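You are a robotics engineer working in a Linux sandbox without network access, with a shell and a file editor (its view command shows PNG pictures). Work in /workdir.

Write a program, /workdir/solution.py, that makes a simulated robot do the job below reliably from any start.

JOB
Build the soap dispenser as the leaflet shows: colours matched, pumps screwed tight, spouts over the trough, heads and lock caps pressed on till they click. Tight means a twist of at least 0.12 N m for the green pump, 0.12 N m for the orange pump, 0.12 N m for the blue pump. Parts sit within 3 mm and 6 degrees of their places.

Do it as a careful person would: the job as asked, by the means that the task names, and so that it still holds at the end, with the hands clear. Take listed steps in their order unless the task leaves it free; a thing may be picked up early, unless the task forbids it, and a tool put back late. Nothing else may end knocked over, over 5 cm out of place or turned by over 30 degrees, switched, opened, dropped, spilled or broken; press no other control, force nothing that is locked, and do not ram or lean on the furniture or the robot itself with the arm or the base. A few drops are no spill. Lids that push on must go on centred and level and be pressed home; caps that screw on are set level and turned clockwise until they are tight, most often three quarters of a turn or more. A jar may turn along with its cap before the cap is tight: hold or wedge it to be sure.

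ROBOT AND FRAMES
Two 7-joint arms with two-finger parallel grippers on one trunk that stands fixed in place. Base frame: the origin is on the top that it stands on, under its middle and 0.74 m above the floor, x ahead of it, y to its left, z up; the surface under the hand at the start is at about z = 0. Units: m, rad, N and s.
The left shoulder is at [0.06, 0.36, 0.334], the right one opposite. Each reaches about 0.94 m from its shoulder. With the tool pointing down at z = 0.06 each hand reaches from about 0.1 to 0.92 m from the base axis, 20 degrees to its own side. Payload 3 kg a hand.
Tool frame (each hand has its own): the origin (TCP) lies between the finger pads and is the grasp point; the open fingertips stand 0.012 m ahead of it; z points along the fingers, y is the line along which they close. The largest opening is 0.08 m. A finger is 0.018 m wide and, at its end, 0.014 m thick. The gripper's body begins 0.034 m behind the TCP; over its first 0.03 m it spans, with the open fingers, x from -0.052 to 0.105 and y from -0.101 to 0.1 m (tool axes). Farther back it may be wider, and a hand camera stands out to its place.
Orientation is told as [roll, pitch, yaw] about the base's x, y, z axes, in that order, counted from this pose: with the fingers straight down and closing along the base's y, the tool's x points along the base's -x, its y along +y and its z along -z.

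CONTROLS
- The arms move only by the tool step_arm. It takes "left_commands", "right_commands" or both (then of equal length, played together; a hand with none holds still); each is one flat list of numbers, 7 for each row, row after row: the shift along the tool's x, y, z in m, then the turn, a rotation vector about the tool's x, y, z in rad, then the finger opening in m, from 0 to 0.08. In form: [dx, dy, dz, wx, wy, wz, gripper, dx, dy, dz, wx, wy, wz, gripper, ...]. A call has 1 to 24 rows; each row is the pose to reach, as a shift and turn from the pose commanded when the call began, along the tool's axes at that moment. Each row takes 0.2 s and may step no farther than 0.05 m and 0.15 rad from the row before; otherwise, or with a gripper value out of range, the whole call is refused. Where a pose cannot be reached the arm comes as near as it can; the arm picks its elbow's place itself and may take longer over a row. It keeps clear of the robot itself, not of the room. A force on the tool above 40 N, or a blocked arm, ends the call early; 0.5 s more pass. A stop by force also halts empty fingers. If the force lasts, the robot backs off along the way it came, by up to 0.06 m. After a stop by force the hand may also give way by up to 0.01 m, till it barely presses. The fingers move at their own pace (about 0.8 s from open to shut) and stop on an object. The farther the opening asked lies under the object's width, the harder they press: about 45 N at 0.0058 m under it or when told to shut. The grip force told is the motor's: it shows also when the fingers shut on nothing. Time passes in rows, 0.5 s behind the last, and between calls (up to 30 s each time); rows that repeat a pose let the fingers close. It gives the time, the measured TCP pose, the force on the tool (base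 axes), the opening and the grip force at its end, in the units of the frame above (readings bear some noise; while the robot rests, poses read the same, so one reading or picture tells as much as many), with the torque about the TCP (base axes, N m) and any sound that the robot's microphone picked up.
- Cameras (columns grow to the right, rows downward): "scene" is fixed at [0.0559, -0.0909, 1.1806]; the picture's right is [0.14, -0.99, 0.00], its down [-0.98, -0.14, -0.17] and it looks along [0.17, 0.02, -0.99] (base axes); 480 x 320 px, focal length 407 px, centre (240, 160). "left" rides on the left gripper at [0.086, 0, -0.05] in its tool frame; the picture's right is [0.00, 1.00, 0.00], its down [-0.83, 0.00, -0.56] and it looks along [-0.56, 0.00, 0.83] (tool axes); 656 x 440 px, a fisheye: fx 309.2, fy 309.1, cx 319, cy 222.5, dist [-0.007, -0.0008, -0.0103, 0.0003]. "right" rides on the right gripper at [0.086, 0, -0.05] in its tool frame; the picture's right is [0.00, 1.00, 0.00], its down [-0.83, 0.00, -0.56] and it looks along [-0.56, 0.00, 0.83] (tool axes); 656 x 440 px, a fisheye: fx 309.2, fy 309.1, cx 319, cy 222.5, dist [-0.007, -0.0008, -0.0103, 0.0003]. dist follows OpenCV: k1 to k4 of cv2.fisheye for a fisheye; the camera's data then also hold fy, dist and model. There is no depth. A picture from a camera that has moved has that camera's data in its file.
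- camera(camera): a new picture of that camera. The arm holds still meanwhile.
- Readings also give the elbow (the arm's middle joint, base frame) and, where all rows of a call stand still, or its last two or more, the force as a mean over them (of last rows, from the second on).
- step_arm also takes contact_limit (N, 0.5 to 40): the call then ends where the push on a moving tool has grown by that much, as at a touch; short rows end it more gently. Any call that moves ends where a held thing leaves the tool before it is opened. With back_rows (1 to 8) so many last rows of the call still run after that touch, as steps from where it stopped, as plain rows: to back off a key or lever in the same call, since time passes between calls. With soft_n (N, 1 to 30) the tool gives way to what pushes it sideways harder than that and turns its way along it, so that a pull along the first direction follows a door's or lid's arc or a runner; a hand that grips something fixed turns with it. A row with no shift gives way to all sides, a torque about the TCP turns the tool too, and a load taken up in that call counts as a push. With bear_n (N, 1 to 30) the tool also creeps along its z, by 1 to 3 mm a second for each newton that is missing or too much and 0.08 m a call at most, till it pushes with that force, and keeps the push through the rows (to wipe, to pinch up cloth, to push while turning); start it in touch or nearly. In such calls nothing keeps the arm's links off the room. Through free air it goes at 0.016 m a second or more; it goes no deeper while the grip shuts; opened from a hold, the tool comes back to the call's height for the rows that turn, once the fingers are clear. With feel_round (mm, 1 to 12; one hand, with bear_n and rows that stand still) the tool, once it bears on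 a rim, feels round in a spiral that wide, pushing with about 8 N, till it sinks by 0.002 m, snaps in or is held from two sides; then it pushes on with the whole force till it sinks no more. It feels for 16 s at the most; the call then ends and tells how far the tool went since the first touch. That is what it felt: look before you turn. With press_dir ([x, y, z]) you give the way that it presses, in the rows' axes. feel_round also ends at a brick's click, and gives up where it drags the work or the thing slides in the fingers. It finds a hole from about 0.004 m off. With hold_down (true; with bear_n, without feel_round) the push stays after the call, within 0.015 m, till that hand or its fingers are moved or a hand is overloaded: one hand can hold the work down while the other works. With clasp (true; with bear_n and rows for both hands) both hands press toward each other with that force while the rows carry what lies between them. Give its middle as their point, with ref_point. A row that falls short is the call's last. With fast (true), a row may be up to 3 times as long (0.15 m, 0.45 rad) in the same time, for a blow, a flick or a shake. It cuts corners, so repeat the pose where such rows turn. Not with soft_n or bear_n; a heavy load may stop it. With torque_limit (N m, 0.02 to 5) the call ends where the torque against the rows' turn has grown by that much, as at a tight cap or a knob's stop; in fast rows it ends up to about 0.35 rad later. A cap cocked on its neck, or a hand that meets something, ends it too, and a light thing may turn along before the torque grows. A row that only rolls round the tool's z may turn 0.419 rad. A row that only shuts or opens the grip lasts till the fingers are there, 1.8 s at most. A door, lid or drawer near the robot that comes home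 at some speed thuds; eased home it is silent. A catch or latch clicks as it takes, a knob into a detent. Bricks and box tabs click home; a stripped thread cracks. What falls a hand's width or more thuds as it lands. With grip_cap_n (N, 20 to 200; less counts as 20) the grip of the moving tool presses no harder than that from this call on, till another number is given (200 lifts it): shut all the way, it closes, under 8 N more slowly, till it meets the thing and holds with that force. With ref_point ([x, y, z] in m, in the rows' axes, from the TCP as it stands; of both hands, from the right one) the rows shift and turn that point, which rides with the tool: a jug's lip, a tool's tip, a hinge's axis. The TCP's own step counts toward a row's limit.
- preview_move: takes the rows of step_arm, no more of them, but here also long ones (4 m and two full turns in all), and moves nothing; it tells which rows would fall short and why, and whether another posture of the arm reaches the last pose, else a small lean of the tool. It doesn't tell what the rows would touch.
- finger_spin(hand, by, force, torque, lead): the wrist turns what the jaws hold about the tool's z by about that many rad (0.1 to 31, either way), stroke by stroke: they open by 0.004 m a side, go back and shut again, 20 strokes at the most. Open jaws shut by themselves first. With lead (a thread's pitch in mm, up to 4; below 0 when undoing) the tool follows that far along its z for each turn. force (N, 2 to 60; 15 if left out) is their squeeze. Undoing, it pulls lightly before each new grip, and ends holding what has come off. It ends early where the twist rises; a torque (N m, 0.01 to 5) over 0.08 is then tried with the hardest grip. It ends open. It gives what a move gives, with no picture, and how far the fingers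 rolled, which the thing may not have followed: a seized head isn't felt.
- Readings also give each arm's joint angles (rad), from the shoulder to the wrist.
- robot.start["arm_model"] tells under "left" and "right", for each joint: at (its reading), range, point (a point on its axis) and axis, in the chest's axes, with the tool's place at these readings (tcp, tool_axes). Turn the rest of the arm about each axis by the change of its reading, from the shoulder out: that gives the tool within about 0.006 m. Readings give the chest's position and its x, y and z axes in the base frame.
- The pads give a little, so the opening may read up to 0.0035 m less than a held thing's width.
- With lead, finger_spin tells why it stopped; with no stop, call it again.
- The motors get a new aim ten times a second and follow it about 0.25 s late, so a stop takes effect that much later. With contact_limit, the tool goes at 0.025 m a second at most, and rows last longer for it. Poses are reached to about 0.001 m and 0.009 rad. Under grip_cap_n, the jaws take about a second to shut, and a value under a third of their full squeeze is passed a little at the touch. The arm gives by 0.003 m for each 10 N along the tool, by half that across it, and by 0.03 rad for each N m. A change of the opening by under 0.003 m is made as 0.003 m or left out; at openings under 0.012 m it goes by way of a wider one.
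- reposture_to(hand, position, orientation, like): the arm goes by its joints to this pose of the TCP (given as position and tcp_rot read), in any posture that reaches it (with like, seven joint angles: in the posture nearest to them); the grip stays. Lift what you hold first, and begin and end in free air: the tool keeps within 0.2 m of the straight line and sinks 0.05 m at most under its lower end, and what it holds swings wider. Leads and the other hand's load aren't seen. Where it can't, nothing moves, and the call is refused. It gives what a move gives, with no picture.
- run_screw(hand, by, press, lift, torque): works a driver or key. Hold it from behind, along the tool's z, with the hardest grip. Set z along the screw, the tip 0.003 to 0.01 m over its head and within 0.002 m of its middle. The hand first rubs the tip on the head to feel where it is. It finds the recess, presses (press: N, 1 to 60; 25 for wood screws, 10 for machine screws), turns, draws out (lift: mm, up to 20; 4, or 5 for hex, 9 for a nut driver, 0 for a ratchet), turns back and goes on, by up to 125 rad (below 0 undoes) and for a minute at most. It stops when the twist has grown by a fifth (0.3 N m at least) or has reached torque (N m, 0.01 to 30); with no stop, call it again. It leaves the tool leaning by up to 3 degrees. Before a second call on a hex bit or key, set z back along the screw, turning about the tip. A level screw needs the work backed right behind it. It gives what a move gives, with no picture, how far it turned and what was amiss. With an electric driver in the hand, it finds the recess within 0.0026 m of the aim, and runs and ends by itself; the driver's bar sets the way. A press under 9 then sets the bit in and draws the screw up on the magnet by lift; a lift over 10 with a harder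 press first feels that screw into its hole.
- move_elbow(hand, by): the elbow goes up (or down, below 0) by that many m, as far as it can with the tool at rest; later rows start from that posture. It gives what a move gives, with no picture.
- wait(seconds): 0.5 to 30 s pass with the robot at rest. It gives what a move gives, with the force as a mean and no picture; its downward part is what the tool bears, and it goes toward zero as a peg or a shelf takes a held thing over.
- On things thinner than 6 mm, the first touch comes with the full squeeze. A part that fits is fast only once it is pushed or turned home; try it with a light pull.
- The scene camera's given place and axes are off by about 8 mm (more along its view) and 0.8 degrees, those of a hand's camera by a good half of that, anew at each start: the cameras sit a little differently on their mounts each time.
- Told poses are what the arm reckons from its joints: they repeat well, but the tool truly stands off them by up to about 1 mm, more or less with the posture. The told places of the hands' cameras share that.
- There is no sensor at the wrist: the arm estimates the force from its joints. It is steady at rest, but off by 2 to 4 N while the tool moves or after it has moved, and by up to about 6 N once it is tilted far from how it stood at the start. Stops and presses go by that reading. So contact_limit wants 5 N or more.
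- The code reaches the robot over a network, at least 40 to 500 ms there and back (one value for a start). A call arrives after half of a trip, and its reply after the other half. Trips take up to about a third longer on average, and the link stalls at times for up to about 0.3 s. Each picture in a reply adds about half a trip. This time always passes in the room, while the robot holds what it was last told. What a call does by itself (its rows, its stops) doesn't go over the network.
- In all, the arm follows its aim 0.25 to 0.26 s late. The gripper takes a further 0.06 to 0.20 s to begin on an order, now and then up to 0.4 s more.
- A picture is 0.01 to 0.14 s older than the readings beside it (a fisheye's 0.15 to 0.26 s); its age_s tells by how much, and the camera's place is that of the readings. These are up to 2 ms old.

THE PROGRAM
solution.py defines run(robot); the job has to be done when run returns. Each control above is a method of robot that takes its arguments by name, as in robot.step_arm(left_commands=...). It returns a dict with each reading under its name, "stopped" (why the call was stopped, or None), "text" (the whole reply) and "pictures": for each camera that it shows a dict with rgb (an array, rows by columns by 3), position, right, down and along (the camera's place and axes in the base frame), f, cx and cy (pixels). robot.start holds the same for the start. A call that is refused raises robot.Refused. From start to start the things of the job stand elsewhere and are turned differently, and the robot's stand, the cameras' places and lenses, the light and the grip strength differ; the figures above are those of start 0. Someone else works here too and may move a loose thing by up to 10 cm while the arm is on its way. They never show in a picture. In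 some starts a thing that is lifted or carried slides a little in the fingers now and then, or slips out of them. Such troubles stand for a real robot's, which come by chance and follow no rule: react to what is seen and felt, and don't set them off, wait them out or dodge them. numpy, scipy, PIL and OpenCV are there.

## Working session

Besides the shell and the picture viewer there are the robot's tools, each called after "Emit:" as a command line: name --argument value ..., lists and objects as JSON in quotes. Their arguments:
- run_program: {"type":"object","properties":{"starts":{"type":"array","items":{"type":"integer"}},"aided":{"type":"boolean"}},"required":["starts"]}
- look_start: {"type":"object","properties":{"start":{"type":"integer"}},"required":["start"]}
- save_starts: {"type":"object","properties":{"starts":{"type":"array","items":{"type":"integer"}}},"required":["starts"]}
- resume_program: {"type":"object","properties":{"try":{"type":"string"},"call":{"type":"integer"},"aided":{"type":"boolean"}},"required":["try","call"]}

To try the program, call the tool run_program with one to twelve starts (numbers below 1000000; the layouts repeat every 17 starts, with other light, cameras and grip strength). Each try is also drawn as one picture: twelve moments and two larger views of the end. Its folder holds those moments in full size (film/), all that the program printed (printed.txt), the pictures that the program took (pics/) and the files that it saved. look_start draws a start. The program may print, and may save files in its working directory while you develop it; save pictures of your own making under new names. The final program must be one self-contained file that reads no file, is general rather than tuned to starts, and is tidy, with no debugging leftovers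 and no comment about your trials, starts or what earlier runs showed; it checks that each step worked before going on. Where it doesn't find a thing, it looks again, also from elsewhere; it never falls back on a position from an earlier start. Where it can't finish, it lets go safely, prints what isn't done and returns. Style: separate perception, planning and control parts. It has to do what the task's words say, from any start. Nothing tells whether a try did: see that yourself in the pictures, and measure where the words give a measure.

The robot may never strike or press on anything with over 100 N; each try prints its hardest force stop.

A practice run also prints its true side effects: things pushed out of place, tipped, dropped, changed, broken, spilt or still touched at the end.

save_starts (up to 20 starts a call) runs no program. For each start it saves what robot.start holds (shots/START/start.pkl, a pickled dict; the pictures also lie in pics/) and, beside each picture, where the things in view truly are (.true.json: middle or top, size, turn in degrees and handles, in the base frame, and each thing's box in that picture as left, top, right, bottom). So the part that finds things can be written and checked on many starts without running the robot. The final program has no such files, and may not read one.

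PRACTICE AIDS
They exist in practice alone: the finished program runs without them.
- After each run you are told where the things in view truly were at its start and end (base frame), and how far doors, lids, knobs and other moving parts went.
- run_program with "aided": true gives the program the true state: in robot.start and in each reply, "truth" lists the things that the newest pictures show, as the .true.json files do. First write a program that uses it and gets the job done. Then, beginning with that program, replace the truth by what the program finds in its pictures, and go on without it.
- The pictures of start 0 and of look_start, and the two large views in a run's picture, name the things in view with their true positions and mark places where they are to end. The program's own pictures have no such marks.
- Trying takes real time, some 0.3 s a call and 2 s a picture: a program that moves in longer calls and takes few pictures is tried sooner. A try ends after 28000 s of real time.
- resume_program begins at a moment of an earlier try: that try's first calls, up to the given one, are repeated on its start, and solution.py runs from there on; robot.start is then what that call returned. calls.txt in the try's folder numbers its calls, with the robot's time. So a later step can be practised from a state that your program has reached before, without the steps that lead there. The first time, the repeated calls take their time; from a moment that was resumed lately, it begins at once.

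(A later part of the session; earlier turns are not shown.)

```bash
cd /workdir && cat lib.py t98.py t100.py t103.py; sed -n 150,342p src/e_view.py
```

```text
import os,glob,pickle,time,sys,warnings
import numpy as np
for _f in sorted(glob.glob('/workdir/src/*.py')): exec(compile(open(_f).read(),_f,'exec'))
DEBUG=False
np.set_printoptions(precision=4,suppress=True,linewidth=170)
BASEBALLS=np.array([(0.06,y,z,0.08) for y in(-.36,.36) for z in(0.05,0.14,0.22,0.3)])
def told(p):
    T=np.eye(4); T[:3,:3]=Rotation.from_matrix(np.c_[p['right'],p['down'],p['along']]).as_matrix(); T[:3,3]=p['position']; return T
def oldview(run,n,mount=None,opening=0.08):
    d=pickle.load(open(f'{run}/{n}.pkl','rb')); p=d['pic']; tool=np.eye(4); tool[:3,3],tool[:3,:3]=d['pose']
    M=np.eye(4); M[:3,:3]=np.c_[(0,1,0),(-0.8267,0,-0.5627),(-0.5627,0,0.8267)]; M[:3,:3]=Rotation.from_matrix(M[:3,:3]).as_matrix(); M[:3,3]=(0.086,0,-0.05)
    v=View(p,told(p)@inverse(M),opening,Camera(M,None) if mount is None else mount,BASEBALLS); v.rgb=p['rgb']
    if v.camera.table_tint is None: v.camera.table_tint=mode_tint(v)
    v.x=0; v.name=n; v.truth=d.get('truth'); return v
def show(T): return f'{(T[:3,3]*1000).round(2)} yaw {np.degrees(yaw_of(T)):.2f} tilt {np.degrees(tilt_of(T)):.2f}'
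def overlay(items,size=(480,360),cols=4,name='pics/a.png',pad=12,whole=False):
    """items: (view,[(kind,pose)...],scenery,label)"""
    ims=[]
    for v,things,scen,label in items:
        uvs=[v.project(EdgeScan(k,P,v,scen,2).points) for k,P in things]; uv=np.vstack(uvs+[np.zeros((0,2))])
        if not len(uv) or whole: lo,hi=np.array([0,0.]),np.array([656,440.])
        else: lo,hi=uv.min(0)-pad,uv.max(0)+pad
        sc=min(size[0]/(hi-lo)[0],size[1]/(hi-lo)[1]); c=(lo+hi)/2
        M=np.array([[-sc,0,size[0]/2+sc*c[0]],[0,-sc,size[1]/2+sc*c[1]]])
        im=cv2.warpAffine(v.rgb,M,size,flags=cv2.INTER_CUBIC); im=(255*(im/255.)**0.7).astype(np.uint8)
        for u,col in zip(uvs,itertools.cycle([(255,0,60),(255,255,0),(0,255,255)])):
            for q in u@M[:,:2].T+M[:,2]: cv2.circle(im,(int(q[0]*16),int(q[1]*16)),12,col,-1,cv2.LINE_AA,4)
        cv2.putText(im,label,(3,14),0,0.5,(255,255,0)); ims.append(im)
    cols=min(cols,len(ims))
    while len(ims)%cols: ims.append(ims[0]*0)
    cv2.imwrite(name,np.vstack([np.hstack(ims[i:i+cols]) for i in range(0,len(ims),cols)])[...,::-1])

def mode_tint(v):
    t=v.raw_tint.values[20:-20:3,100:-100:3].reshape(-1,2); c=np.median(t,0)
    for r in(0.1,0.06,0.04,0.03,0.03): c=t[np.linalg.norm(t-c,axis=1)<r].mean(0)
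    return c

def views_of(f,told=False):
    cams={}; V=[]
    for d in pickle.load(open(f,'rb')):
        cam=cams.setdefault(d['hand'],Camera(d['told'] if told else d['mount'],d['tint']))
        v=View(d['pic'],d['tool'],0.08,cam,d['balls']); v.rgb=d['pic']['rgb']; v.side=d['hand']; V.append(v)
    return V

def survey_views(run):
    cams={}; out={}
    for f in ('mid','cal_left','cal_right','high'):
        out[f]=[]
        for d in pickle.load(open(f'{run}/{f}.pkl','rb')):
            cam=cams.setdefault(d['hand'],Camera(d['mount'],d['tint']))
            if f.startswith('cal'): cam.mount=d['mount']
            v=View(d['pic'],d['tool'],0.08,cam,d['balls']); v.rgb=d['pic']['rgb']; v.side=d['hand']; out[f].append(v)
    return out
def srun(i): return sorted(glob.glob(f'runs/02[0-2]_start{i}/mid.pkl'))[-1][:-8]
def set_world(w,d):
    w.table=d['table']; w.room=walls(*w.table[1]); w.postures={h:PARK for h in HANDS}
    for t,(P,on) in zip(w.fixtures+w.parts,d['things']): t.pose=P; t.on=None if on is None else w.fixtures[on]
    for k in d.get('askew',[]): w.parts[k].askew=True
    for k in d.get('in_hand',[]): w.parts[k].in_hand=True
    return w
def mkviews(L):
    cams={}; V=[]
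    for d in L:
        v=View(d['pic'],d['tool'],d.get('opening',0.08),cams.setdefault(d['hand'],Camera(d['mount'],d['tint'])),d['balls']); v.rgb=d['pic']['rgb']; v.side=d['hand']; V.append(v)
    return V
def wdict(w): return dict(table=w.table,things=[(t.pose,None if t.on is None else w.fixtures.index(t.on)) for t in w.fixtures+w.parts])
Ls=pickle.load(open('/workdir/layouts.pkl','rb'))
def err(i,t):
    o=[]
    if t.pose is None: return (999,0)
    for k,c,P in Ls[i%17]:
        if k==t.kind.name and c==t.colour:
            D=inverse(P)@t.pose; o.append((np.linalg.norm(D[:3,3])*1000,0 if t.kind.turns==ROUND else np.degrees(wrap(yaw_of(D),2*math.pi/t.kind.turns))))
    return min(o) if o else (-1,0)
def errs(i,w): return ' '.join(f'{t}!{e[0]:.0f}/{e[1]:.0f}' for t in w.fixtures+w.parts for e in[err(i,t)] if e[0]>2.5 or abs(e[1])>2.5)
def found(i): return set_world(World(),pickle.load(open(f'/workdir/found{i}.pkl','rb')))
BGR={'green':(60,160,60),'orange':(0,130,255),'blue':(220,100,30),'wood':(120,170,200),'grey':(110,110,110)}
def topmap(w,label='',extra=(),sc=480,x=(-0.1,0.85),y=(-0.7,0.85)):
    im=np.full((int((x[1]-x[0])*sc),int((y[1]-y[0])*sc),3),255,np.uint8)
    def px(P): return np.c_[(y[1]-P[:,1])*sc,(x[1]-P[:,0])*sc]
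    def draw(B,col,fill=True):
        for c in B.corners():
            h=cv2.convexHull((px(c)*16).astype(np.int32))
            cv2.fillConvexPoly(im,h,col,cv2.LINE_AA,4) if fill else cv2.polylines(im,[h],True,col,1,cv2.LINE_AA,4)
    draw(w.room,(220,220,220)); draw(ROBOT_FITTINGS,(200,200,200))
    for s in(-1,1): cv2.circle(im,tuple(px(np.array([[0.06,0.36*s]]))[0].astype(int)),int(0.07*sc),(150,150,150),1)
    for t in w.things: draw(t.hull,BGR[t.tint] if t.kind not in(BAR,TROUGH,CAP) else (200,0,200),t.kind is not LEAFLET and t.kind is not STAND)
    for B,col in extra: draw(B,col,False)
    cv2.putText(im,label,(3,16),0,0.6,(0,0,0)); return im
def sheet(ims,cols=2,name='pics/a.png'):
    ims=list(ims)
    while len(ims)%cols: ims.append(ims[0]*0)
    cv2.imwrite(name,np.vstack([np.hstack(ims[i:i+cols]) for i in range(0,len(ims),cols)]))
def orthoview(v,c,half,z,px=500):
    g=np.linspace(half,-half,px); P=np.stack([c[0]+g[:,None]+0*g,c[1]+g[None,:]+0*g[:,None],z+0*g[:,None]+0*g],-1)
    im=cv2.remap(v.rgb,v.project(P).astype(np.float32),None,cv2.INTER_CUBIC); im=(255*(im/255.)**0.8).astype(np.uint8)[...,::-1].copy()
    for a in np.arange(-1,1,0.05):
        for ax in (0,1):
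            k=int(round((c[ax]+half-a)/(2*half)*(px-1)))
            if 0<=k<px:
                s=im[k] if ax==0 else im[:,k]; s[::6]=(0,255,255)
                cv2.putText(im,f'{a*1000:.0f}',(0,k) if ax==0 else (k,10),0,0.35,(0,255,255))
    return im
def wire(v,B,im,col=(0,255,255),sc=1):
    for c in B.corners():
        for i in range(8):
            for b in (1,2,4):
                if not i&b:
                    P=np.linspace(c[i],c[i|b],40); ok=apply(inverse(v.pose),P)[:,2]>0.01; u=v.project(P)[ok]*sc
                    if len(u)>1: cv2.polylines(im,[(u*16).astype(np.int32)],False,col,1,cv2.LINE_AA,4)
    return im
def bright(v,sc=1): return cv2.resize((255*(v.rgb/255.)**0.7).astype(np.uint8)[...,::-1],None,fx=sc,fy=sc,interpolation=cv2.INTER_CUBIC)

def lv(run,n):
    """a logged view and the world at that time"""
    d=pickle.load(open(f'{run}/v{n}.pkl','rb')); w=set_world(World(),d['world'])
    for k in d['world'].get('in_hand',[]): w.parts[k].in_hand=True
    load=d['load'] and w.parts[d['load'][0]].kind.shape.hull.at(d['load'][1])
    if os.path.exists(f'{run}/mounts.pkl'): d['mount']=pickle.load(open(f'{run}/mounts.pkl','rb'))[d['hand']]
    v=View(d['pic'],d['tool'],d['opening'],Camera(d['mount'],d['tint']),d['balls'],load); v.truth=d.get('truth'); v.rgb=d['pic']['rgb']; v.side=d['hand']; v.load=d['load']; v.n=n
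    return v,w
def crop(v,point,half=60,size=400,label='',draw=()):
    c=v.project(np.array([point]))[0]; sc=size/(2*half)
    M=np.array([[-sc,0,size/2+sc*c[0]],[0,-sc,size/2+sc*c[1]]])
    im=cv2.warpAffine(v.rgb,M,(size,size),flags=cv2.INTER_CUBIC); im=(255*(im/255.)**0.7).astype(np.uint8)[...,::-1].copy()
    for pts,col in draw:
        for q in v.project(pts)@M[:,:2].T+M[:,2]: cv2.circle(im,(int(q[0]*16),int(q[1]*16)),12,col,-1,cv2.LINE_AA,4)
    cv2.putText(im,label,(3,14),0,0.5,(0,255,255)); return im
from t90 import *
def aligned(w,view,part):
    riders=[p for p in w.seated if p is not part]
    f=fit(w.stand,w.stand.pose,[view],spread(1.5,1.5,1,0.3,0.3,0.6),w.besides(w.stand,*riders),riders=riders)
    v=copy.copy(view); v.tool=w.stand.pose@inverse(f.pose)@view.tool; return v,f.support
def rel(V,p):
    for v in V[::-1]:
        T={t['name']:t for t in v.truth}; n=(str(p) if p.kind is not TROUGH else 'drip trough').replace(' bottle',' square bottle')
        if n in T and 'dispenser stand' in T:
            s=T['dispenser stand']; S=planar(*s['centre'][:2],0,np.radians(s['yaw'])); e=apply(inverse(S),T[n]['centre'])-p.seat[:3,3]
            return f"T {e[0]*1000:.1f} {e[1]*1000:.1f} {e[2]*1000:.0f} tilt{T[n]['tilt']}"
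    return ''
if __name__=='__main__':
  for r,n,w,p,V,ok,rest in cases(sys.argv[1]):
    if p.kind.name not in sys.argv[2].split(','): continue
    p0=p.pose; p.on=None; c=confirm(w,w.stand,V,1.5); p.on=w.stand; p.pose=w.goal(p)
    A=[aligned(w,v,p) for v in V]; V2=[v for v,_ in A]; out=[]
    for z in (0,2.5,5):
        t=np.degrees((0.5+z/2)*MM/levers(p))
        out.append(fit(p,raised(p.pose,z*MM),V2,spread(0.7,0.7,0.5,t[0],t[1],0.3),w.besides(p)))
    b=max(out,key=lambda f:f.support)
    print(r,n,str(p)[:6],ok[0],' '.join(f'{s:.2f}' for _,s in A),'|',' '.join(f'{f.support:.2f}' for f in out),sh(inverse(p.pose)@out[0].pose),sh(inverse(p.pose)@b.pose) if b is not out[0] else '',rel(V,p),flush=True)
# lean of plates in the holder
from lib import *
import re
for r in sorted(glob.glob('runs/038_*')):
    if not r.endswith(tuple(sys.argv[1])): continue
    for b in re.split(r'\n(?===)',open(r+'/log.txt').read()):
        m=re.match(r'== t=([\d.]+) .* take (\w+) name plate (left|right) grip#(-?\d+)',b)
        if not m or 'took True' not in b: continue
        ns=sorted({int(x) for x in re.findall(r'fit v(\d+)',b[:b.index('took True')])})
        V=[lv(r,n) for n in ns]; w=V[-1][1]; V=[v for v,_ in V]; p=w.part(PLATE,m[2])
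        if p.on is not w.holder: continue
        T=[t for t in V[-1].truth if t['name']==str(p)]
        p.on=None; sighted(w,w.holder,V[:1])
        slot=min((w.holder.pose@s for s in HOLDER_SLOTS),key=lambda s:distance(s,p.pose)); out=[]
        for lean in np.radians([-16,-9,0,9,16]):
            f=fit(p,slot@pose(turn=(lean,0,0)),V,spread(1.5,0.7,0.5,2,0.3,1.5),w.besides(p)); D=inverse(slot)@f.pose
            out.append(f'{f.support:.2f}/{np.degrees(turn_of(D))[0]:3.0f}/{D[1,3]*1000:4.1f}')
        print(r[-2:],ns,'#'+m[4],'true',T and T[0]['tilt'],'  '.join(out),f.count,flush=True)
import re,glob
for f in sorted(glob.glob('runs/0[23][0-9]_*/log.txt')):
    if f<'runs/029': continue
    n=0; out=[]; t0=0
    for l in open(f):
        m=re.match(r'== t=([\d.]+) .*take (.*?) (left|right)',l)
        if m: cur=m[2].replace('name ','').replace('lock ','').replace('pump head','head').split()[-1]; n+=1; t0=float(m[1])
        m=re.match(r'\s+t=([\d.]+) z=([\d.]+).*left the tool',l)
        if m: out.append(f'{n}:{cur}@z{float(m[2]):.0f}+{float(m[1])-t0:.0f}s')
    print(f[5:8],f.split('start')[1][:-8],f'({n})',' '.join(out),end=' || ')
        brighter = (brighter * thing.kind.matte * ~outline * coloured.all(0))[shown, None]

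        self.points = apply(place, points[shown])
        self.pull = (across / (depth * pixel)[:, None])[shown] @ place[:3, :3].T
        steps = np.arange(-math.ceil(reach) - 3, math.ceil(reach) + 3.1, self.STEP)
        self.offsets = steps[4:-4]
        rays, across = (vectors[shown] @ to_camera[:3, :3].T for vectors in (rays, across))
        lines = rays[:, None] + pixel * steps[:, None] * across[:, None]
        along = pixel * np.cross(across, rays)[:, None]
        profile = np.mean([view.image.at(view.pixels(lines + shift * along)) for shift in (-1.5, 0, 1.5)], 0)
        slope = profile[:, 5:-3] - profile[:, 3:-5]
        self.contrast = np.where(brighter != 0, np.maximum(0, slope.sum(2) * brighter / math.sqrt(3)),
                                 np.linalg.norm(slope, axis=2))
        self.trust = np.ones_like(self.contrast)
        if thing.colour:
            alike = view.likeness(view.pixels(lines), thing.colour)
            for seen, wanted in zip((alike[:, 8:], alike[:, :-8]), coloured[:, shown, None]):
                self.trust *= np.where(wanted, 0.05 + 0.95 * seen, 1 - 0.8 * seen)

    def jacobian(self, pivot):
        """Pixels that each edge point moves across its edge for a small shift and turn in the pivot's frame."""
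        points, pull = apply(inverse(pivot), self.points), self.pull @ pivot[:3, :3]
        return np.c_[pull, np.cross(points, pull)]

    def score(self, moves, blur):
        """Contrast under the edges for each column of moves."""
        soft = self.trust * np.sqrt(np.maximum(self.contrast - self.FAINT, 0))
        soft = ndimage.gaussian_filter1d(soft, blur / self.STEP, axis=1)
        index = np.clip(np.round((moves - self.offsets[0]) / self.STEP).astype(int), 0, len(self.offsets) - 1)
        return np.take_along_axis(soft, index, 1).sum(0)

    def peaks(self, expected, window):
        """Offset of the likeliest edge near the expected one at each point, and its weight."""
        before, here, after = self.contrast[:, :-2], self.contrast[:, 1:-1], self.contrast[:, 2:]
        nearness = np.exp(-0.5 * ((self.offsets[1:-1] - expected[:, None]) / window) ** 2)
        merit = (here >= after) & (here > before) & (here > self.FAINT)
        merit = merit * np.minimum(here, 15 + 0.2 * here) * nearness * self.trust[:, 1:-1]
        best, each = merit.argmax(1), np.arange(len(merit))
        a, b, c = before[each, best], here[each, best], after[each, best]
        offset = self.offsets[1 + best] + 0.5 * self.STEP * (a - c) / np.minimum(a - 2 * b + c, -1e-6)
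        return offset, np.minimum(b / 8, 1) * self.trust[each, 1 + best] * (merit[each, best] > 0)


@dataclass
class Fit:
    pose: np.ndarray
    support: float   # share of the visible edge points that lie on an edge of the pictures
    count: int       # number of visible edge points

    @property
    def weight(self):
        """The support, less where it rests on few points."""
        return self.support * self.count / (self.count + 70)


def settle(scans, jacobian, move, drift, window):
    """Robust least squares for the move (in units of its spread) that lays the edges on those of the pictures."""
    cuts = np.cumsum([len(scan.points) for scan in scans])[:-1]
    found = [scan.peaks(expected, window) for scan, expected in zip(scans, np.split(jacobian @ move, cuts))]
    offsets, strength = (np.concatenate(column) for column in zip(*found))
    for _ in range(6):
        weights = strength / (1 + ((offsets - jacobian @ move) / (0.15 + 0.25 * window)) ** 2)
        weighted = jacobian.T * weights
        move = np.linalg.solve(weighted @ jacobian + np.eye(len(move)), weighted @ offsets - drift)
    return move, (strength > 0.15) & (np.abs(offsets - jacobian @ move) < 0.9)


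def search(scans, jacobians, reach):
    """The move (in units of its spread) with the most contrast under the edges: at random, then axis by axis."""
    def best_of(moves, blur):
        scores = sum(scan.score(jacobian @ moves, max(0.7, blur)) for scan, jacobian in zip(scans, jacobians))
        return moves[:, np.argmax(scores - 0.15 * np.sum(moves ** 2, 0))]

    trials = np.c_[np.zeros(6), np.random.default_rng(0).normal(size=(6, 1200))]
    move = best_of(trials, reach / 15)
    move = best_of(move[:, None] + 0.3 * trials, reach / 40)
    for axis in (0, 1, 2, 3, 4, 5) * 2:
        moves = np.tile(move[:, None], 122)
        moves[axis, 1:] = np.linspace(-3, 3, 121)
        move = best_of(moves, 0.7)
    return move


def support_of(agreed, pulls):
    """The share of edge points that agree, where those that fix the thing lengthwise count as much as those across."""
    weights = unit(pulls)[:, :2] ** 2
    shares = (agreed @ weights + 3 * agreed.mean()) / (weights.sum(0) + 3)
    return float(np.sqrt(shares.prod()))


def scan_group(thing, place, riders, views, scenery, reach):
    """Edge scans of a thing at the place and of the things that ride on it."""
    group = [replace(thing, pose=place)] + [replace(rider, pose=place @ inverse(thing.pose) @ rider.pose) for rider in riders]
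    return [EdgeScan(member, member.pose, view, [other for other in [*scenery, *group] if other is not member], reach)
            for member in group for view in views]


def fit(thing, guess, views, play, scenery=(), pivot=None, riders=()):
    """Pose of a thing near the guess that best explains the views. The play is told in the pivot's frame."""
    pivot = guess if pivot is None else pivot
    drift, place = np.zeros(6), guess
    for stage, window in enumerate((2.0, 1.6, 1.1)):
        scans = scan_group(thing, place, riders, views, scenery, 4)
        jacobians = [scan.jacobian(pivot) * play for scan in scans]
        jacobian, move = np.vstack(jacobians), np.zeros(6)
        if len(jacobian) < 12:
            return Fit(guess, 0.0, 0)
        reach = min(60, 2.8 * np.linalg.norm(jacobian, axis=1).max())
        if stage == 0 and reach > 4:
            scans = scan_group(thing, place, riders, views, scenery, reach)
            move = search(scans, jacobians, reach)
        move, agreed = settle(scans, jacobian, move, drift, window)
        drift += move
        place = pivot @ pose(*np.split(drift * play, 2)) @ inverse(pivot) @ guess
    return Fit(place, support_of(agreed, np.vstack([scan.pull for scan in scans]) @ pivot[:3, :3]), len(agreed))


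def centred(camera, views):
    """The camera's mount, moved sideways so that its views show the two open fingers as each other's mirror image."""
    ys = MM * np.linspace(-65, 65, 1301)
    points = np.stack(np.meshgrid(4 * MM, ys, MM * np.arange(-5, 8)), -1)[:, 0]
    shades = np.median([view.image.at(view.project(apply(view.tool, points))) for view in views if view.camera is camera], 0)
    slopes = ndimage.gaussian_filter1d(np.log(shades.sum(2)), 4, axis=0, order=1) * (np.abs(ys) > 22 * MM)[:, None]
    mismatch = sum(np.convolve(row, row, "same") for row in slopes.T)
    return planar(y=-ys[np.argmin(mismatch + 9 * (np.abs(ys) > 26 * MM))] / 2) @ camera.mount


class Adjustment:
    """The poses of resting things and the mounts of the cameras that show them, as one set of unknowns.

    The mounts move in the tool's frame, where the fingers settle their sideways place.
    """

    def __init__(self, things, views, scenery):
        self.things, self.scenery = [replace(thing) for thing in things], scenery
        self.sightings = [(index, view) for index, thing in enumerate(things) for view in views
                          if view.within(view.project(thing.pose[:3, 3])) and distance(view.pose, thing.pose) < 0.6]
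        self.cameras = list(dict.fromkeys(view.camera for view in views))
        self.places, self.mounts = [thing.pose for thing in things], [centred(camera, views) for camera in self.cameras]
        self.play = np.array([spread(6, 6, 0.5, 0.1, 0.1, 2)] * len(things) + [spread(8, 0.003, 8, 0.7, 0.7, 0.7)] * len(self.cameras))
        self.drift = np.zeros(self.play.size)
        self.shift(self.drift)

    def scan(self, reach):
        """The edge scans of all sightings, and how they change with the unknowns."""
        scans, rows = [], []
        for index, view in self.sightings:
            thing = self.things[index]
            scan = EdgeScan(thing, thing.pose, view, [other for other in self.things + self.scenery if other is not thing], reach)
            row = np.zeros((len(scan.points), *self.play.shape))
            row[:, index] = scan.jacobian(self.places[index])
            row[:, len(self.things) + self.cameras.index(view.camera)] = -scan.jacobian(view.tool)
            scans.append(scan)
            rows.append((row * self.play).reshape(-1, self.play.size))
        return scans, np.vstack(rows)

    def shift(self, move):
        self.drift += move
        steps = [pose(*np.split(step, 2)) for step in self.drift.reshape(-1, 6) * self.play]
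        for thing, place, step in zip(self.things, self.places, steps):
            thing.pose = place @ step
        for camera, mount, step in zip(self.cameras, self.mounts, steps[len(self.things):]):
            camera.mount = step @ mount

    def rough_in(self):
        """A first step from far off, toward the fits of the things in each view alone."""
        scans, jacobian = self.scan(1)
        seen, move = [], 0 * self.drift
        for scan, (index, view) in zip(scans, self.sightings):
            place = self.places[index]
            step = inverse(place) @ fit(self.things[index], place, [view], spread(6, 6, 7, 0.7, 0.7, 1.5), self.scenery).pose
            seen.extend(scan.jacobian(place) @ np.r_[step[:3, 3], turn_of(step)])
        for _ in range(8):
            weighted = jacobian.T / (1 + (seen - jacobian @ move) ** 2)
            move = np.linalg.solve(weighted @ jacobian + np.eye(len(move)), weighted @ seen)
        self.shift(move)

    def refine(self):
        """Lays the edges on those of the pictures, and gives the share that agree. The cameras keep their new mounts."""
        for window in (4.0, 3.0, 2.2, 1.6, 1.1, 1.1):
            move, agreed = settle(*self.scan(2 * window + 1), 0 * self.drift, self.drift, window)
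            self.shift(move)
        return agreed.mean()


def calibrate(thing, place, views, scenery):
    """The true mount of the views' camera if they show the thing near the place, and the support for that."""
    camera, told = views[0].camera, views[0].camera.mount
    adjustment = Adjustment([replace(thing, pose=place)], views, scenery)
    adjustment.rough_in()
    support, mount = adjustment.refine(), camera.mount
    camera.mount = told
    return support, mount
```

```bash
cd /workdir && cat t90.py t84.py t21.py; python3 t103.py; echo; cat src/a_geom.py | sed -n 1,103p
```

```text
# seat checks on logged views
from lib import *
import re
KN={'name plate':PLATE,'trough':TROUGH,'lock bar':BAR,'bottle':BOTTLE}
def cases(pat):
    for r in sorted(glob.glob(f'runs/{pat}')):
        L=open(r+'/log.txt').read().split('\n'); last=0
        for i,l in enumerate(L):
            m=re.match(r'\s+(fit|hand) v(\d+)',l)
            if m and m[1]=='hand': last=int(m[2])
            m=re.match(r'\s+inseat v(\d+) (.*?) (True|False) (.*)',l)
            if m and any(k in m[2] for k in KN):
                n=int(m[1]); V=[lv(r,k) for k in range(last+1,n+1)]; w=V[-1][1]; V=[v for v,_ in V]
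                p=min([p for p in w.parts if str(p)==m[2]],key=lambda p:0)
                yield r[-2:],n,w,p,V,m[3],m[4]
def sh(T): return '['+' '.join(f'{x:.1f}' for x in T[:3,3]*1000)+'|'+' '.join(f'{x:.1f}' for x in np.degrees(turn_of(T)))+']'
if __name__=='__main__':
  for r,n,w,p,V,ok,rest in cases(sys.argv[1]):
    if p.kind.name not in sys.argv[2].split(','): continue
    s0=w.stand.pose; w2=p.on; p.on=None; p0=p.pose
    c=confirm(w,w.stand,V,1.5); p.on=w.stand; p.pose=w.goal(p,p0)
    out=[]
    for z in (0,2.5,5,8):
        f=fit(p,raised(p.pose,z*MM),V,spread(0.7,0.7,0.5,np.degrees((0.5+z/2)*MM/levers(p))[0],np.degrees((0.5+z/2)*MM/levers(p))[1],0.3),w.besides(p)); out.append(f)
    b=max(out,key=lambda f:f.support)
    print(r,n,len(V),str(p)[:9],ok[0],'stand',c,sh(inverse(s0)@w.stand.pose).split('|')[0],' '.join(f'{f.support:.2f}' for f in out),sh(inverse(p.pose)@b.pose),rest[rest.index(' T'):] if ' T' in rest else '',flush=True)
# plans from the world after a logged locate: run:n:part
from lib import *
for a in sys.argv[1:]:
    run,n,k=a.split(':'); d=pickle.load(open(f'runs/{run}/locate{n}.pkl','rb')); w=set_world(World(),d['after']); p=w.parts[int(k)]; out=[]; t=time.time()
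    print(a,p,show(p.pose),p.askew,end=' ')
    for _ in range(5):
        T=next_transfer(w,p)
        if not T: out.append('NONE'); break
        g=T.part.kind.grips.index(T.grip) if T.grip in T.part.kind.grips else -1
        out.append(('' if T.seats else 'RELAY-')+f"{T.part}:{T.hand[0]}#{g} {T.grip.cost:.1f}+{T.take.cost:.1f}+{T.leave.cost:.1f} to {T.leave.place[:2,3].round(2)} tilt{np.degrees(tilt_of(T.leave.place)):.0f}")
        T.part.pose=T.leave.place; T.part.on=None; T.part.askew=False
        if T.seats: break
    print(' | '.join(out),round(time.time()-t),flush=True)
from lib import *
for i in map(int,sys.argv[1:]):
    w=found(i); out=[]; t=time.time()
    if i in (6,13):
        for c,P in zip(w.of_kind(CAP),[P for k,c,P in Ls[i] if k=='lock cap']): c.pose=P
    for p in w.parts:
        for k in range(4):
            T=next_transfer(w,p)
            nm=lambda p:p.kind.name.split()[-1][:4]
            if not T: out.append(nm(p)+':NONE'); break
            out.append((nm(p) if T.seats else 'RELAY-'+nm(T.part))+f":{T.hand[0]}{T.grip.cost:.1f}+{T.take.cost:.1f}+{T.leave.cost:.1f}"*bool(T.cost>2.5 or not T.seats))
            T.part.pose=T.leave.place; T.part.on=None
            if T.seats: break
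        p.pose=w.goal(p); p.on=w.stand
    print(i,' '.join(out),round(time.time()-t),flush=True)
029 34 (11) 4:plate@z185+28s || 029 35 (5) 3:plate@z258+88s || 029 36 (13)  || 029 37 (7)  || 029 38 (19) 1:plate@z120+36s || 029 39 (15) 4:trough@z251+64s || 029 40 (9) 4:plate@z230+108s || 029 41 (19) 1:bar@z362+55s || 029 42 (22)  || 029 43 (18) 1:bar@z164+57s || 029 44 (11) 1:bar@z305+55s 9:bar@z292+51s 10:bar@z208+182s || 029 45 (7)  || 030 38 (0)  || 030 39 (0)  || 030 44 (0)  || 031 38 (5)  || 031 39 (5)  || 031 44 (5) 2:plate@z377+37s || 032 36 (0)  || 032 42 (0)  || 033 47 (13) 4:plate@z74+38s 12:plate@z184+34s || 033 48 (19)  || 037 51 (10) 8:bar@z248+228s || 037 52 (0)  || 037 53 (17)  || 037 54 (10)  || 037 55 (18)  || 037 56 (0)  || 037 57 (21)  || 037 58 (19) 4:plate@z193+24s || 037 59 (9)  || 037 60 (56) 2:plate@z99+55s 5:plate@z28+42s 9:plate@z66+57s 25:plate@z100+34s 38:plate@z223+55s 39:plate@z356+43s 44:plate@z149+53s 54:bar@z173+39s || 037 61 (17)  || 037 62 (26)  || 038 63 (22)  || 038 64 (20)  || 038 65 (8) 8:bottle@z217+30s || 038 66 (22) 1:plate@z61+62s 21:head@z89+27s || 038 67 (19)  || 038 68 (17)  || 038 69 (16)  || 038 70 (19)  || 038 71 (24)  || 038 72 (19)  || 038 73 (29) 9:bar@z223+28s 19:head@z140+22s || 038 74 (18)  || 
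"""Builds the three-bottle soap dispenser of the leaflet with two arms and their hand cameras.

Parts of the program: geometry, shapes of the kit, perception, planning, control, and the job itself.
All lengths are in metres, all poses are 4 x 4 matrices in the base frame unless said otherwise.
"""
import copy
import functools
import itertools
import math
from dataclasses import dataclass, field, replace

import cv2
import numpy as np
from scipy import ndimage
from scipy.sparse import csgraph
from scipy.spatial.transform import Rotation

HANDS = ("left", "right")
OTHER = {"left": "right", "right": "left"}
COLOURS = ("green", "orange", "blue")
MM = 0.001
RANDOM = np.random.default_rng(0)


# ======================================================================================
# Geometry
# ======================================================================================

def pose(shift=(0, 0, 0), turn=(0, 0, 0)):
    """Pose from a shift and a rotation vector."""
    matrix = np.eye(4)
    matrix[:3, :3] = cv2.Rodrigues(np.array(turn, float))[0]
    matrix[:3, 3] = shift
    return matrix


def planar(x=0.0, y=0.0, z=0.0, yaw=0.0):
    return pose((x, y, z), (0, 0, yaw))


def inverse(matrix):
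    result = np.eye(4)
    result[:3, :3] = matrix[:3, :3].T
    result[:3, 3] = -matrix[:3, :3].T @ matrix[:3, 3]
    return result


def apply(matrix, points):
    return np.asarray(points) @ matrix[:3, :3].T + matrix[:3, 3]


def shifted(matrix, shift):
    result = matrix.copy()
    result[:3, 3] += shift
    return result


def raised(matrix, height):
    return shifted(matrix, (0, 0, height))


def turn_of(matrix):
    return Rotation.from_matrix(matrix[:3, :3]).as_rotvec()


def yaw_of(matrix):
    return math.atan2(matrix[1, 0], matrix[0, 0])


def tilt_of(matrix):
    return math.acos(min(1.0, matrix[2, 2]))


def wrap(angle, period=2 * math.pi):
    return (angle + period / 2) % period - period / 2


def distance(a, b):
    return float(np.linalg.norm(a[:3, 3] - b[:3, 3]))


def angle_between(a, b):
    return math.acos(max(-1.0, min(1.0, (np.sum(a[:3, :3] * b[:3, :3]) - 1) / 2)))


def between(a, b, shares):
    """The poses that lie the given shares of the straight way from a to b."""
    turn, shift = turn_of(inverse(a) @ b), b[:3, 3] - a[:3, 3]
    return [shifted(a @ pose(turn=share * turn), share * shift) for share in shares]


def spread(x=0.0, y=0.0, z=0.0, roll=0.0, pitch=0.0, yaw=0.0):
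    """How far a pose may be off, in millimetres and degrees."""
    return np.r_[MM * np.array([x, y, z]), np.radians([roll, pitch, yaw])]


def unit(vectors):
    return vectors / (np.linalg.norm(vectors, axis=-1, keepdims=True) + 1e-12)


TOOL_DOWN = pose(turn=(0, math.pi, 0))
```

```bash
cd /workdir && ls dev; cat lg.sh; for s in 67 73; do echo "--- $s"; W=170 ./lg.sh runs/038_start$s "bar: it does not go" 22 3 1; done
```

```text
b_shape_old.py
base.py
e1.py
e10.py
e11.py
e12.py
e13.py
e14.py
e15.py
e16.py
e17.py
e18.py
e19.py
e2.py
e3.py
e4.py
e5.py
e6.py
e7.py
e8.py
e9.py
exp_b.py
exp_r.py
exp_slide.py
hook.py
src_ctx7
src_ctx9
stub0.py
#!/bin/sh
# lg.sh run from-pattern count
grep -v '^     fit\|^   miss' runs/$1/log.txt | sed 's/stopped in row [0-9]* (\(left\|right\) hand): the force on the tool changed.*/TOUCH/; s/; the commanded pose.*//; s/left_\|right_//g' | grep -m${5:-1} -B${3:-0} -A${4:-20} -- "$2" | cut -c1-${W:-200}
--- 67
--- 73grep: runs/runs/038_start67/log.txt: No such file or directory
grep: runs/runs/038_start73/log.txt: No such file or directory
```

```bash
cd /workdir && for s in 69 71 73; do echo "--- $s"; grep -n '^!!' runs/038_start$s/log.txt | cut -c1-130; done; grep -h "F=\[" runs/038_*/log.txt | grep -i "force" | cut -c1-200 | head
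```

```text
--- 69
60:!! green name plate: the left arm finds no free path
83:!! a view is left out: the left arm finds no free path
114:!! orange name plate: the orange name plate did not stay as it was put
119:!! orange name plate: no hand can get at it
166:!! orange name plate: the orange name plate did not stay as it was put
178:!! orange name plate: the fingers missed it
189:!! orange name plate: the orange name plate is not where it was
197:!! orange name plate: the orange name plate is not where it was
206:!! orange name plate: the orange name plate is not where it was
215:!! orange name plate: the orange name plate is not where it was
223:!! orange name plate: the orange name plate is not where it was
231:!! orange name plate: the orange name plate is not where it was
239:!! orange name plate: the orange name plate is not where it was
248:!! orange name plate: the orange name plate is not where it was
249:!! not done: orange name plate, blue name plate, trough, green bottle, orange bottle, blue bottle, lock bar, lock cap, lock ca
--- 71
116:!! orange name plate: the orange name plate did not stay as it was put
140:!! blue name plate: the blue name plate did not stay as it was put
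152:!! blue name plate: the fingers missed it
184:!! blue name plate: the right arm finds no free path
254:!! trough: the trough did not stay as it was put
285:!! trough: the trough did not stay as it was put
752:!! the dispenser is built
--- 73
114:!! trough: the trough did not stay as it was put
218:!! lock bar: it does not go into its seat
254:!! lock bar: the lock bar has slipped out of the fingers
290:!! lock cap: the lock cap is not where it was
441:!! orange pump: the stand is not where it was
645:!! blue pump head: the blue pump head has slipped out of the fingers
684:!! blue pump head: it does not go into its seat
734:!! blue pump head: it does not go into its seat
736:!! a view is left out: the right arm finds no free path
760:!! blue pump head: the blue pump head did not stay as it was put
783:!! blue pump head: the blue pump head is not where it was
792:!! blue pump head: the blue pump head is not where it was
813:!! blue pump head: the blue pump head is not where it was
837:!! blue pump head: no hand can get at it
858:!! blue pump head: the blue pump head is not where it was
881:!! blue pump head: the blue pump head is not where it was
890:!! blue pump head: the blue pump head is not where it was
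913:!! blue pump head: the blue pump head is not where it was
914:!! not done: blue pump head
     t=369.5 z=47.6 F=[-2.  -1.8  1.5] Tz=0.06 w=0.0429  stopped in row 8 (left hand): the force on the tool changed by as much as was asked; the commanded pose now lies on the row's line, as far alon
     t=625.0 z=31.1 F=[-0.2 -1.4 -0.2] Tz=0.09 w=0.0021  stopped in row 6 (left hand): the force on the tool changed by as much as was asked; the commanded pose now lies on the row's line, as far alon
     t=694.4 z=92.3 F=[ 0.1 -1.6  2.6] Tz=0.21 w=0.0453  stopped in row 12 (left hand): the force on the tool changed by as much as was asked; the commanded pose now lies on the row's line, as far alo
     t=802.5 z=94.7 F=[-1.1 -0.6  1.3] Tz=0.32 w=0.0456  stopped in row 12 (left hand): the force on the tool changed by as much as was asked; the commanded pose now lies on the row's line, as far alo
     t=1060.2 z=104.5 F=[-0.6 -1.2  0.2] Tz=0.17 w=0.0453  stopped in row 12 (left hand): the force on the tool changed by as much as was asked; the commanded pose now lies on the row's line, as far a
     t=1199.8 z=21.1 F=[ 0.7  1.2 -0.6] Tz=0.01 w=0.018  stopped in row 5 (right hand): the force on the tool changed by as much as was asked; the commanded pose now lies on the row's line, as far alo
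     t=1242.0 z=124.1 F=[-2.3 -0.6  1. ] Tz=0.15 w=0.018  stopped in row 5 (left hand): the force on the tool changed by as much as was asked; the commanded pose now lies on the row's line, as far alo
     t=1295.0 z=116.4 F=[0.  0.7 2.6] Tz=0.19 w=0.0174  stopped in row 8 (right hand): the force on the tool changed by as much as was asked; the commanded pose now lies on the row's line, as far alon
     t=1339.6 z=123.5 F=[-0.2  1.9  0.9] Tz=0.14 w=0.0306  stopped in row 10 (right hand): the force on the tool changed by as much as was asked; the commanded pose now lies on the row's line, as far 
     t=1476.7 z=129.0 F=[-0.7  1.1  1.2] Tz=0.13 w=0.03  stopped in row 7 (right hand): the force on the tool changed by as much as was asked; the commanded pose now lies on the row's line, as far alo
```

```bash
cd /workdir && for s in 67 73; do echo "--- $s"; W=170 ./lg.sh 038_start$s "bar: it does not go" 16 14 1; done; echo; sed -n 52,84p runs/038_start69/log.txt | grep -v '^     fit' | cut -c1-170
```

```text
--- 67
     t=904.0 z=91.9 F=[-1.3  1.   0.9] Tz=0.00 w=0.0454  TOUCH
   touch [1.5 0.0 -1.8|-0.1 -0.3 -0.3] short=0
   seated [1.5 0.0 -1.8|-0.1 -0.3 -0.3] fast=False
   inseat v109 blue bottle True [-0.2 -0.1 -0.1|-0.2 0.4 0.1] 0.58/233 T[0.5, -1.1, -0.2] yaw-0.7 tilt0/0
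== t=910.9 cpu=219 take lock bar right grip#9 0.8+0.4+0.1 
       lock bar True T[-0.2, -1.1, 0.0] yaw0.0 tilt0/0
       lock bar True T[-0.3, -1.3, 0.0] yaw0.0 tilt0/0
     t=941.9 z=12.2 F=[-1.   1.4  2.4] Tz=0.03 w=0.0556  TOUCH
   took True w=0.0452
   hand v112 before T[-1.4, -0.3, 0.2] yaw0.4 tilt0/0 after T[-1.3, -0.3, 0.1] yaw0.2 tilt0/0 d=[-0.1 0.0 0.1|-0.0 -0.1 0.2]
       stand True T[0.1, 1.4, 0.5] yaw0.6 tilt0/0
   hand v114 before T[-0.9, -0.7, -0.7] yaw-0.2 tilt0/0 after T[-1.1, -0.7, -0.7] yaw-0.2 tilt0/0 d=[0.2 -0.0 -0.0|-0.0 -0.0 0.0]
       stand True T[-0.5, 2.4, 0.5] yaw0.4 tilt0/0
     t=967.2 z=124.2 F=[ 0.9 -0.1 -0.5] Tz=0.08 w=0.0452  TOUCH
   touch [0.3 -0.3 19.6|-0.3 0.1 -0.3] short=0
     t=988.9 z=115.3 F=[0.3 2.5 1. ] Tz=-0.13 w=0.0452  stopped in row 5 (right hand): it sank and bears again, or is held from two sides
!! lock bar: it does not go into its seat
== t=988.9 recover False
   seek True [328.8 249.7 0.0|-0.0 -0.0 -94.5] T[-0.4, 1.1, 0.5] yaw0.5 tilt0/0
   recovered t=1012.9 cpu=223
   hand v118 before T[-0.5, -0.8, -1.1] yaw-0.4 tilt4/0 after T[-0.6, -0.8, -0.6] yaw-0.1 tilt4/4 d=[0.2 -0.0 -0.5|-0.0 -3.5 -0.2]
       stand True T[0.1, 1.7, 0.5] yaw0.6 tilt0/0
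   hand v120 before T[-0.6, -1.0, 0.1] yaw0.5 tilt0/0 after T[-0.7, -1.0, 0.1] yaw0.5 tilt0/0 d=[0.1 0.0 -0.0|0.0 -0.0 0.0]
       stand True T[-0.6, 2.4, 0.5] yaw0.4 tilt0/0
     t=1031.2 z=125.0 F=[-1.4  0.4  2. ] Tz=0.23 w=0.0452  TOUCH
   touch [0.0 0.5 19.9|0.1 -0.0 -0.0] short=0
     t=1045.2 z=104.6 F=[-0.3 -0.2  2.2] Tz=0.04 w=0.0452  stopped in row 5 (right hand): it sank and bears again, or is held from two sides
   seated [1.0 -1.3 -0.5|-0.0 -1.2 -0.0] fast=False
   inseat v123 lock bar True [-0.2 -1.2 0.0|-0.1 -0.2 -0.3] 0.71/803 T[0.6, -1.7, -0.5] yaw0.4 tilt0/0
== t=1062.7 cpu=236 take lock cap right grip#2 0.3+0.6+0.2 
       lock cap True T[1.9, 0.3, 0.3] yaw0.0 tilt0/0
--- 73
       stand True T[-0.5, -1.2, 0.5] yaw-0.4 tilt0/0
     t=782.2 z=91.7 F=[-0.8  1.7 -0.5] Tz=0.26 w=0.0454  TOUCH
   touch [0.6 0.1 -1.3|0.2 -0.1 0.1] short=0
   seated [0.6 0.1 -1.3|0.2 -0.1 0.1] fast=False
   inseat v95 blue bottle True [-0.4 -0.1 0.4|0.0 0.3 -0.0] 0.65/236 T[-1.2, -1.7, -0.2] yaw-0.4 tilt0/0
== t=788.9 cpu=162 take lock bar left grip#0 0.0+0.1+0.1 
       lock bar True T[-0.0, 0.8, 0.0] yaw-0.3 tilt0/0
       lock bar True T[0.4, 0.9, 0.0] yaw-0.3 tilt0/0
   took True w=0.0456
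   hand v98 before T[-1.2, -0.2, -0.4] yaw-0.5 tilt0/0 after T[-1.3, -0.2, -0.3] yaw-0.3 tilt0/0 d=[0.1 -0.0 -0.1|-0.0 -0.0 -0.2]
       stand True T[-0.9, -1.2, 0.5] yaw-0.4 tilt0/0
   hand v100 before T[-0.9, -1.5, 0.0] yaw-0.3 tilt0/0 after T[-0.9, -1.5, 0.0] yaw-0.3 tilt0/0 d=[0.0 0.0 0.0|0.0 -0.0 -0.0]
       stand True T[-0.4, -0.9, 0.5] yaw-0.5 tilt0/0
     t=826.8 z=114.5 F=[-0.9 -0.3 -1.6] Tz=0.09 w=0.0456  TOUCH
   touch [0.8 -0.2 14.7|0.1 0.1 -0.2] short=0
     t=850.7 z=103.7 F=[-1.2  3.1  0.5] Tz=0.13 w=0.0458  stopped in row 5 (left hand): it sank and bears again, or is held from two sides
!! lock bar: it does not go into its seat
== t=850.7 recover False
   ** v101 orange square bottle [ 0.227 -0.075  0.061] -> [ 0.225 -0.072  0.061] yaw 30.0->29.0 tilt 0
   seek False [204.9 -87.9 0.0|0.0 0.0 -60.5] T[-3.5, -0.3, 0.5] yaw0.5 tilt0/0
   hand v104 before T[-0.7, 0.2, 0.6] yaw1.0 tilt4/0 after T[-0.1, 0.2, 0.5] yaw0.5 tilt4/3 d=[-0.8 -0.0 0.1|-0.0 3.6 0.5]
   hand v105 before T[-0.9, -0.7, -3.5] yaw-0.1 tilt0/0 after T[-1.0, -0.7, 0.0] yaw0.3 tilt0/0 d=[0.2 0.0 -3.5|0.0 -0.1 -0.4]
       lock bar True T[-0.1, -0.8, 0.0] yaw0.3 tilt0/0
locate 4 14 doubt [] moved []
   recovered t=975.5 cpu=184
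== t=975.5 cpu=185 take lock bar right grip#11 1.1+0.3+0.6 
       lock bar True T[-0.3, -0.8, 0.0] yaw0.4 tilt0/0
       lock bar True T[-0.2, -0.7, 0.0] yaw0.4 tilt0/0
   took True w=0.0453
     t=1003.8 z=223.2 F=[0.4 1.2 2.7] Tz=0.00 w=0.0 thud stopped (right hand): the held thing left the tool
!! lock bar: the lock bar has slipped out of the fingers

== t=358.8 cpu=339 take green name plate left grip#-1 2.3+0.1+2.5 
       green name plate True T[1.6, 0.4, 0.0] yaw0.6 tilt0/0
       green name plate True T[1.7, 0.2, 0.0] yaw0.0 tilt0/0
   took True w=0.0427
!! green name plate: the left arm finds no free path
== t=421.8 recover False
   seek True [260.7 298.5 0.0|0.0 0.0 -89.9] T[-1.5, 1.3, 0.5] yaw-0.1 tilt0/0
   recovered t=453.3 cpu=364
   REFUSED left from [-0.559, -0.571, 0.899, -2.759, 1.979, 2.898, 2.26] to [-0.506, -0.135, 0.79, -2.748, 2.466, 3.587, 1.58] other [0.01, -0.55, -0.0, -1.75, -0.0, 1.2,
   hand v49 before T[0.2, -0.0, -0.8] yaw0.1 tilt0/0 after T[0.2, 0.1, -0.7] yaw0.1 tilt0/0 d=[-0.0 -0.1 -0.1|0.0 0.0 0.0]
       stand True T[-2.0, 0.7, 0.5] yaw-0.2 tilt0/0
   hand v50 before T[-0.5, 0.6, 0.1] yaw0.6 tilt0/0 after T[-0.5, 0.6, 0.1] yaw0.6 tilt0/0 d=[-0.0 -0.0 0.0|-0.0 -0.0 0.0]
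       stand True T[-2.0, 1.1, 0.5] yaw-0.2 tilt0/0
   miss [[-0.1, 0.0], [0.0, 0.0]]
     t=500.1 z=59.4 F=[1.1 1.1 0.8] Tz=0.27 w=0.0427  stopped in row 4 (left hand): the force on the tool changed by as much as was asked; the commanded pose now lies on 
   touch [-0.1 -0.1 10.1|-0.0 0.0 -0.4] short=0
     t=504.1 z=49.5 F=[2.  2.8 2. ] Tz=0.26 w=0.0427  stopped in row 5 (left hand): it sank and bears again, or is held from two sides; the commanded pose is now the meas
   seated [-1.9 -0.7 0.3|0.4 0.3 -0.3] fast=False
     t=516.3 z=140.6 F=[ 0.9  1.8 -1.1] Tz=0.00 w=0.0797  out of reach
!! a view is left out: the left arm finds no free path
```

```bash
cd /workdir && grep -h "stopped in row" runs/038_*/log.txt | grep -v "changed by as much\|torque\|twist" | cut -c1-190 | head -12; cat t86.py; cat t91.py; python3 t91.py '038_*'
```

```text
     t=630.1 z=27.2 F=[-0.2 -0.3  1.2] Tz=0.12 w=0.0021  stopped in row 5 (left hand): it sank and bears again, or is held from two sides; the commanded pose is now the measured one
     t=1246.3 z=116.2 F=[-1.6 -0.3  2.3] Tz=0.11 w=0.018  stopped in row 5 (left hand): it sank and bears again, or is held from two sides; the commanded pose is now the measured one
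     t=1479.7 z=123.0 F=[0.4 1.6 1.7] Tz=0.22 w=0.03  stopped in row 5 (right hand): it sank and bears again, or is held from two sides; the commanded pose is now the measured one
     t=1631.1 z=124.2 F=[-1.1  1.8  0.7] Tz=0.08 w=0.0306  stopped in row 5 (right hand): it sank and bears again, or is held from two sides; the commanded pose is now the measured one
     t=293.3 z=44.8 F=[-0.5  0.9  1.3] Tz=0.04 w=0.0031  stopped in row 5 (left hand): the force on the tool passed its limit at 40 N (the readings are from after the stop); the commanded po
     t=902.1 z=94.9 F=[0.9 1.6 1.8] Tz=-0.01 w=0.0456  stopped in row 5 (left hand): it sank and bears again, or is held from two sides; the commanded pose is now the measured one
     t=1114.0 z=104.7 F=[-0.3  0.2  4.1] Tz=-0.05 w=0.0453  stopped in row 5 (right hand): it sank and bears again, or is held from two sides; the commanded pose is now the measured one
     t=1218.1 z=115.0 F=[-1.7 -2.1  5.6] Tz=-0.02 w=0.018  stopped in row 5 (right hand): it sank and bears again, or is held from two sides; the commanded pose is now the measured one
     t=1289.5 z=123.0 F=[0.1 1.3 5.3] Tz=0.09 w=0.031  stopped in row 5 (right hand): it sank and bears again, or is held from two sides; the commanded pose is now the measured one
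     t=1575.3 z=120.8 F=[0.3 1.4 1.3] Tz=0.27 w=0.031  stopped in row 5 (left hand): it sank and bears again, or is held from two sides; the commanded pose is now the measured one
     t=1870.1 z=151.2 F=[-0.2  0.4  1.3] Tz=0.27 w=0.0217  stopped in row 5 (left hand): it sank and bears again, or is held from two sides; the commanded pose is now the measured one
     t=1927.2 z=148.0 F=[1.9 4.7 1.5] Tz=-0.10 w=0.022  stopped in row 5 (right hand): it sank and bears again, or is held from two sides; the commanded pose is now the measured one
# routes for a whole layout
from lib import *
for i in map(int,sys.argv[1:]):
    w=found(i); out=[]; t=time.time(); w.postures={h:PARK for h in HANDS}
    if i in (6,13):
        for c,P in zip(w.of_kind(CAP),[P for k,c,P in Ls[i] if k=='lock cap']): c.pose=P
    def route(h,q,boxes,things):
        t0=time.time(); S=Space(w,h,things); p=S.path(q,boxes,CLUTTER); k=''
        if not p: p=S.path(q,boxes,0); k='low'
        gap=min(S.gap(boxes,ARMS[h].tool(np.linspace(a,b,12)),0.05).min() for a,b in zip([w.postures[h]]+p,p)) if p else 0
        w.postures[h]=q
        return f"{k}{len(p) if p else 'NONE'}"+(f'({time.time()-t0:.0f}s)' if time.time()-t0>3 else '')+(f'g{gap*1000:.0f}' if gap<0.01 else '')
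    for p in w.parts:
        for k in range(4):
            T=next_transfer(w,p)
            if not T: out.append('NOPLAN'); break
            o=OTHER[T.hand]; s=''
            if np.abs(w.postures[o]-PARK).max()>0.05: s+=route(o,PARK,hand_boxes(0.08),w.things)+','
            s+=route(T.hand,T.take.posture,hand_boxes(0.08),w.things)+','
            s+=route(T.hand,T.leave.posture,hand_boxes(T.grip.width,T.part,inverse(T.grip.tool)),w.besides(T.part))
            out.append(s)
            T.part.pose=T.leave.place; T.part.on=None
            if T.seats: break
        p.pose=w.goal(p); p.on=w.stand
    print(i,' '.join(out),round(time.time()-t),flush=True)
# last known true tilts
import pickle,glob,sys,re
for r in sorted(glob.glob(f'runs/{sys.argv[1]}')):
    fs=sorted(glob.glob(r+'/v*.pkl'),key=lambda f:int(re.findall(r'v(\d+)\.pkl',f)[0])); H={}
    for f in fs:
        for t in pickle.load(open(f,'rb')).get('truth') or []:
            if 'plate' in t['name'] and 'holder' not in t['name'] and abs(t['centre'][2]-0.026)<0.0015:
                h=H.setdefault(t['name'][:5],[])
                if not h or h[-1][1]!=t['tilt']: h.append((re.findall(r'v(\d+)\.pkl',f)[0],t['tilt']))
    print(r[-2:],' | '.join(k+' '+' '.join(f'{n}:{t}' for n,t in h) for k,h in H.items()))
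63 green 44:0 | orang 51:0 | blue  58:0
64 green 44:0 | orang 51:1 76:0 | blue  76:1 110:0 168:1 170:0
65 green 44:6 83:7 | orang 51:0 | blue  76:0
66 green 60:1 67:0 | orang 67:1 74:0 | blue  74:0
67 green 46:0 | orang 53:0 | blue  60:0
68 green 44:7 106:8 | orang 51:0 | blue  58:1 65:0
69 green 51:4
70 green 44:0 | orang 51:0 | blue  58:0
71 green 51:0 | orang 58:4 144:1 145:0 | blue  81:9 131:0 137:1 144:0
72 green 39:0 | orang 46:0 | blue  78:0
73 green 39:5 101:8 | orang 46:0 | blue  53:1 60:0 270:1
74 green 39:0 | orang 69:0 | blue  76:0
```

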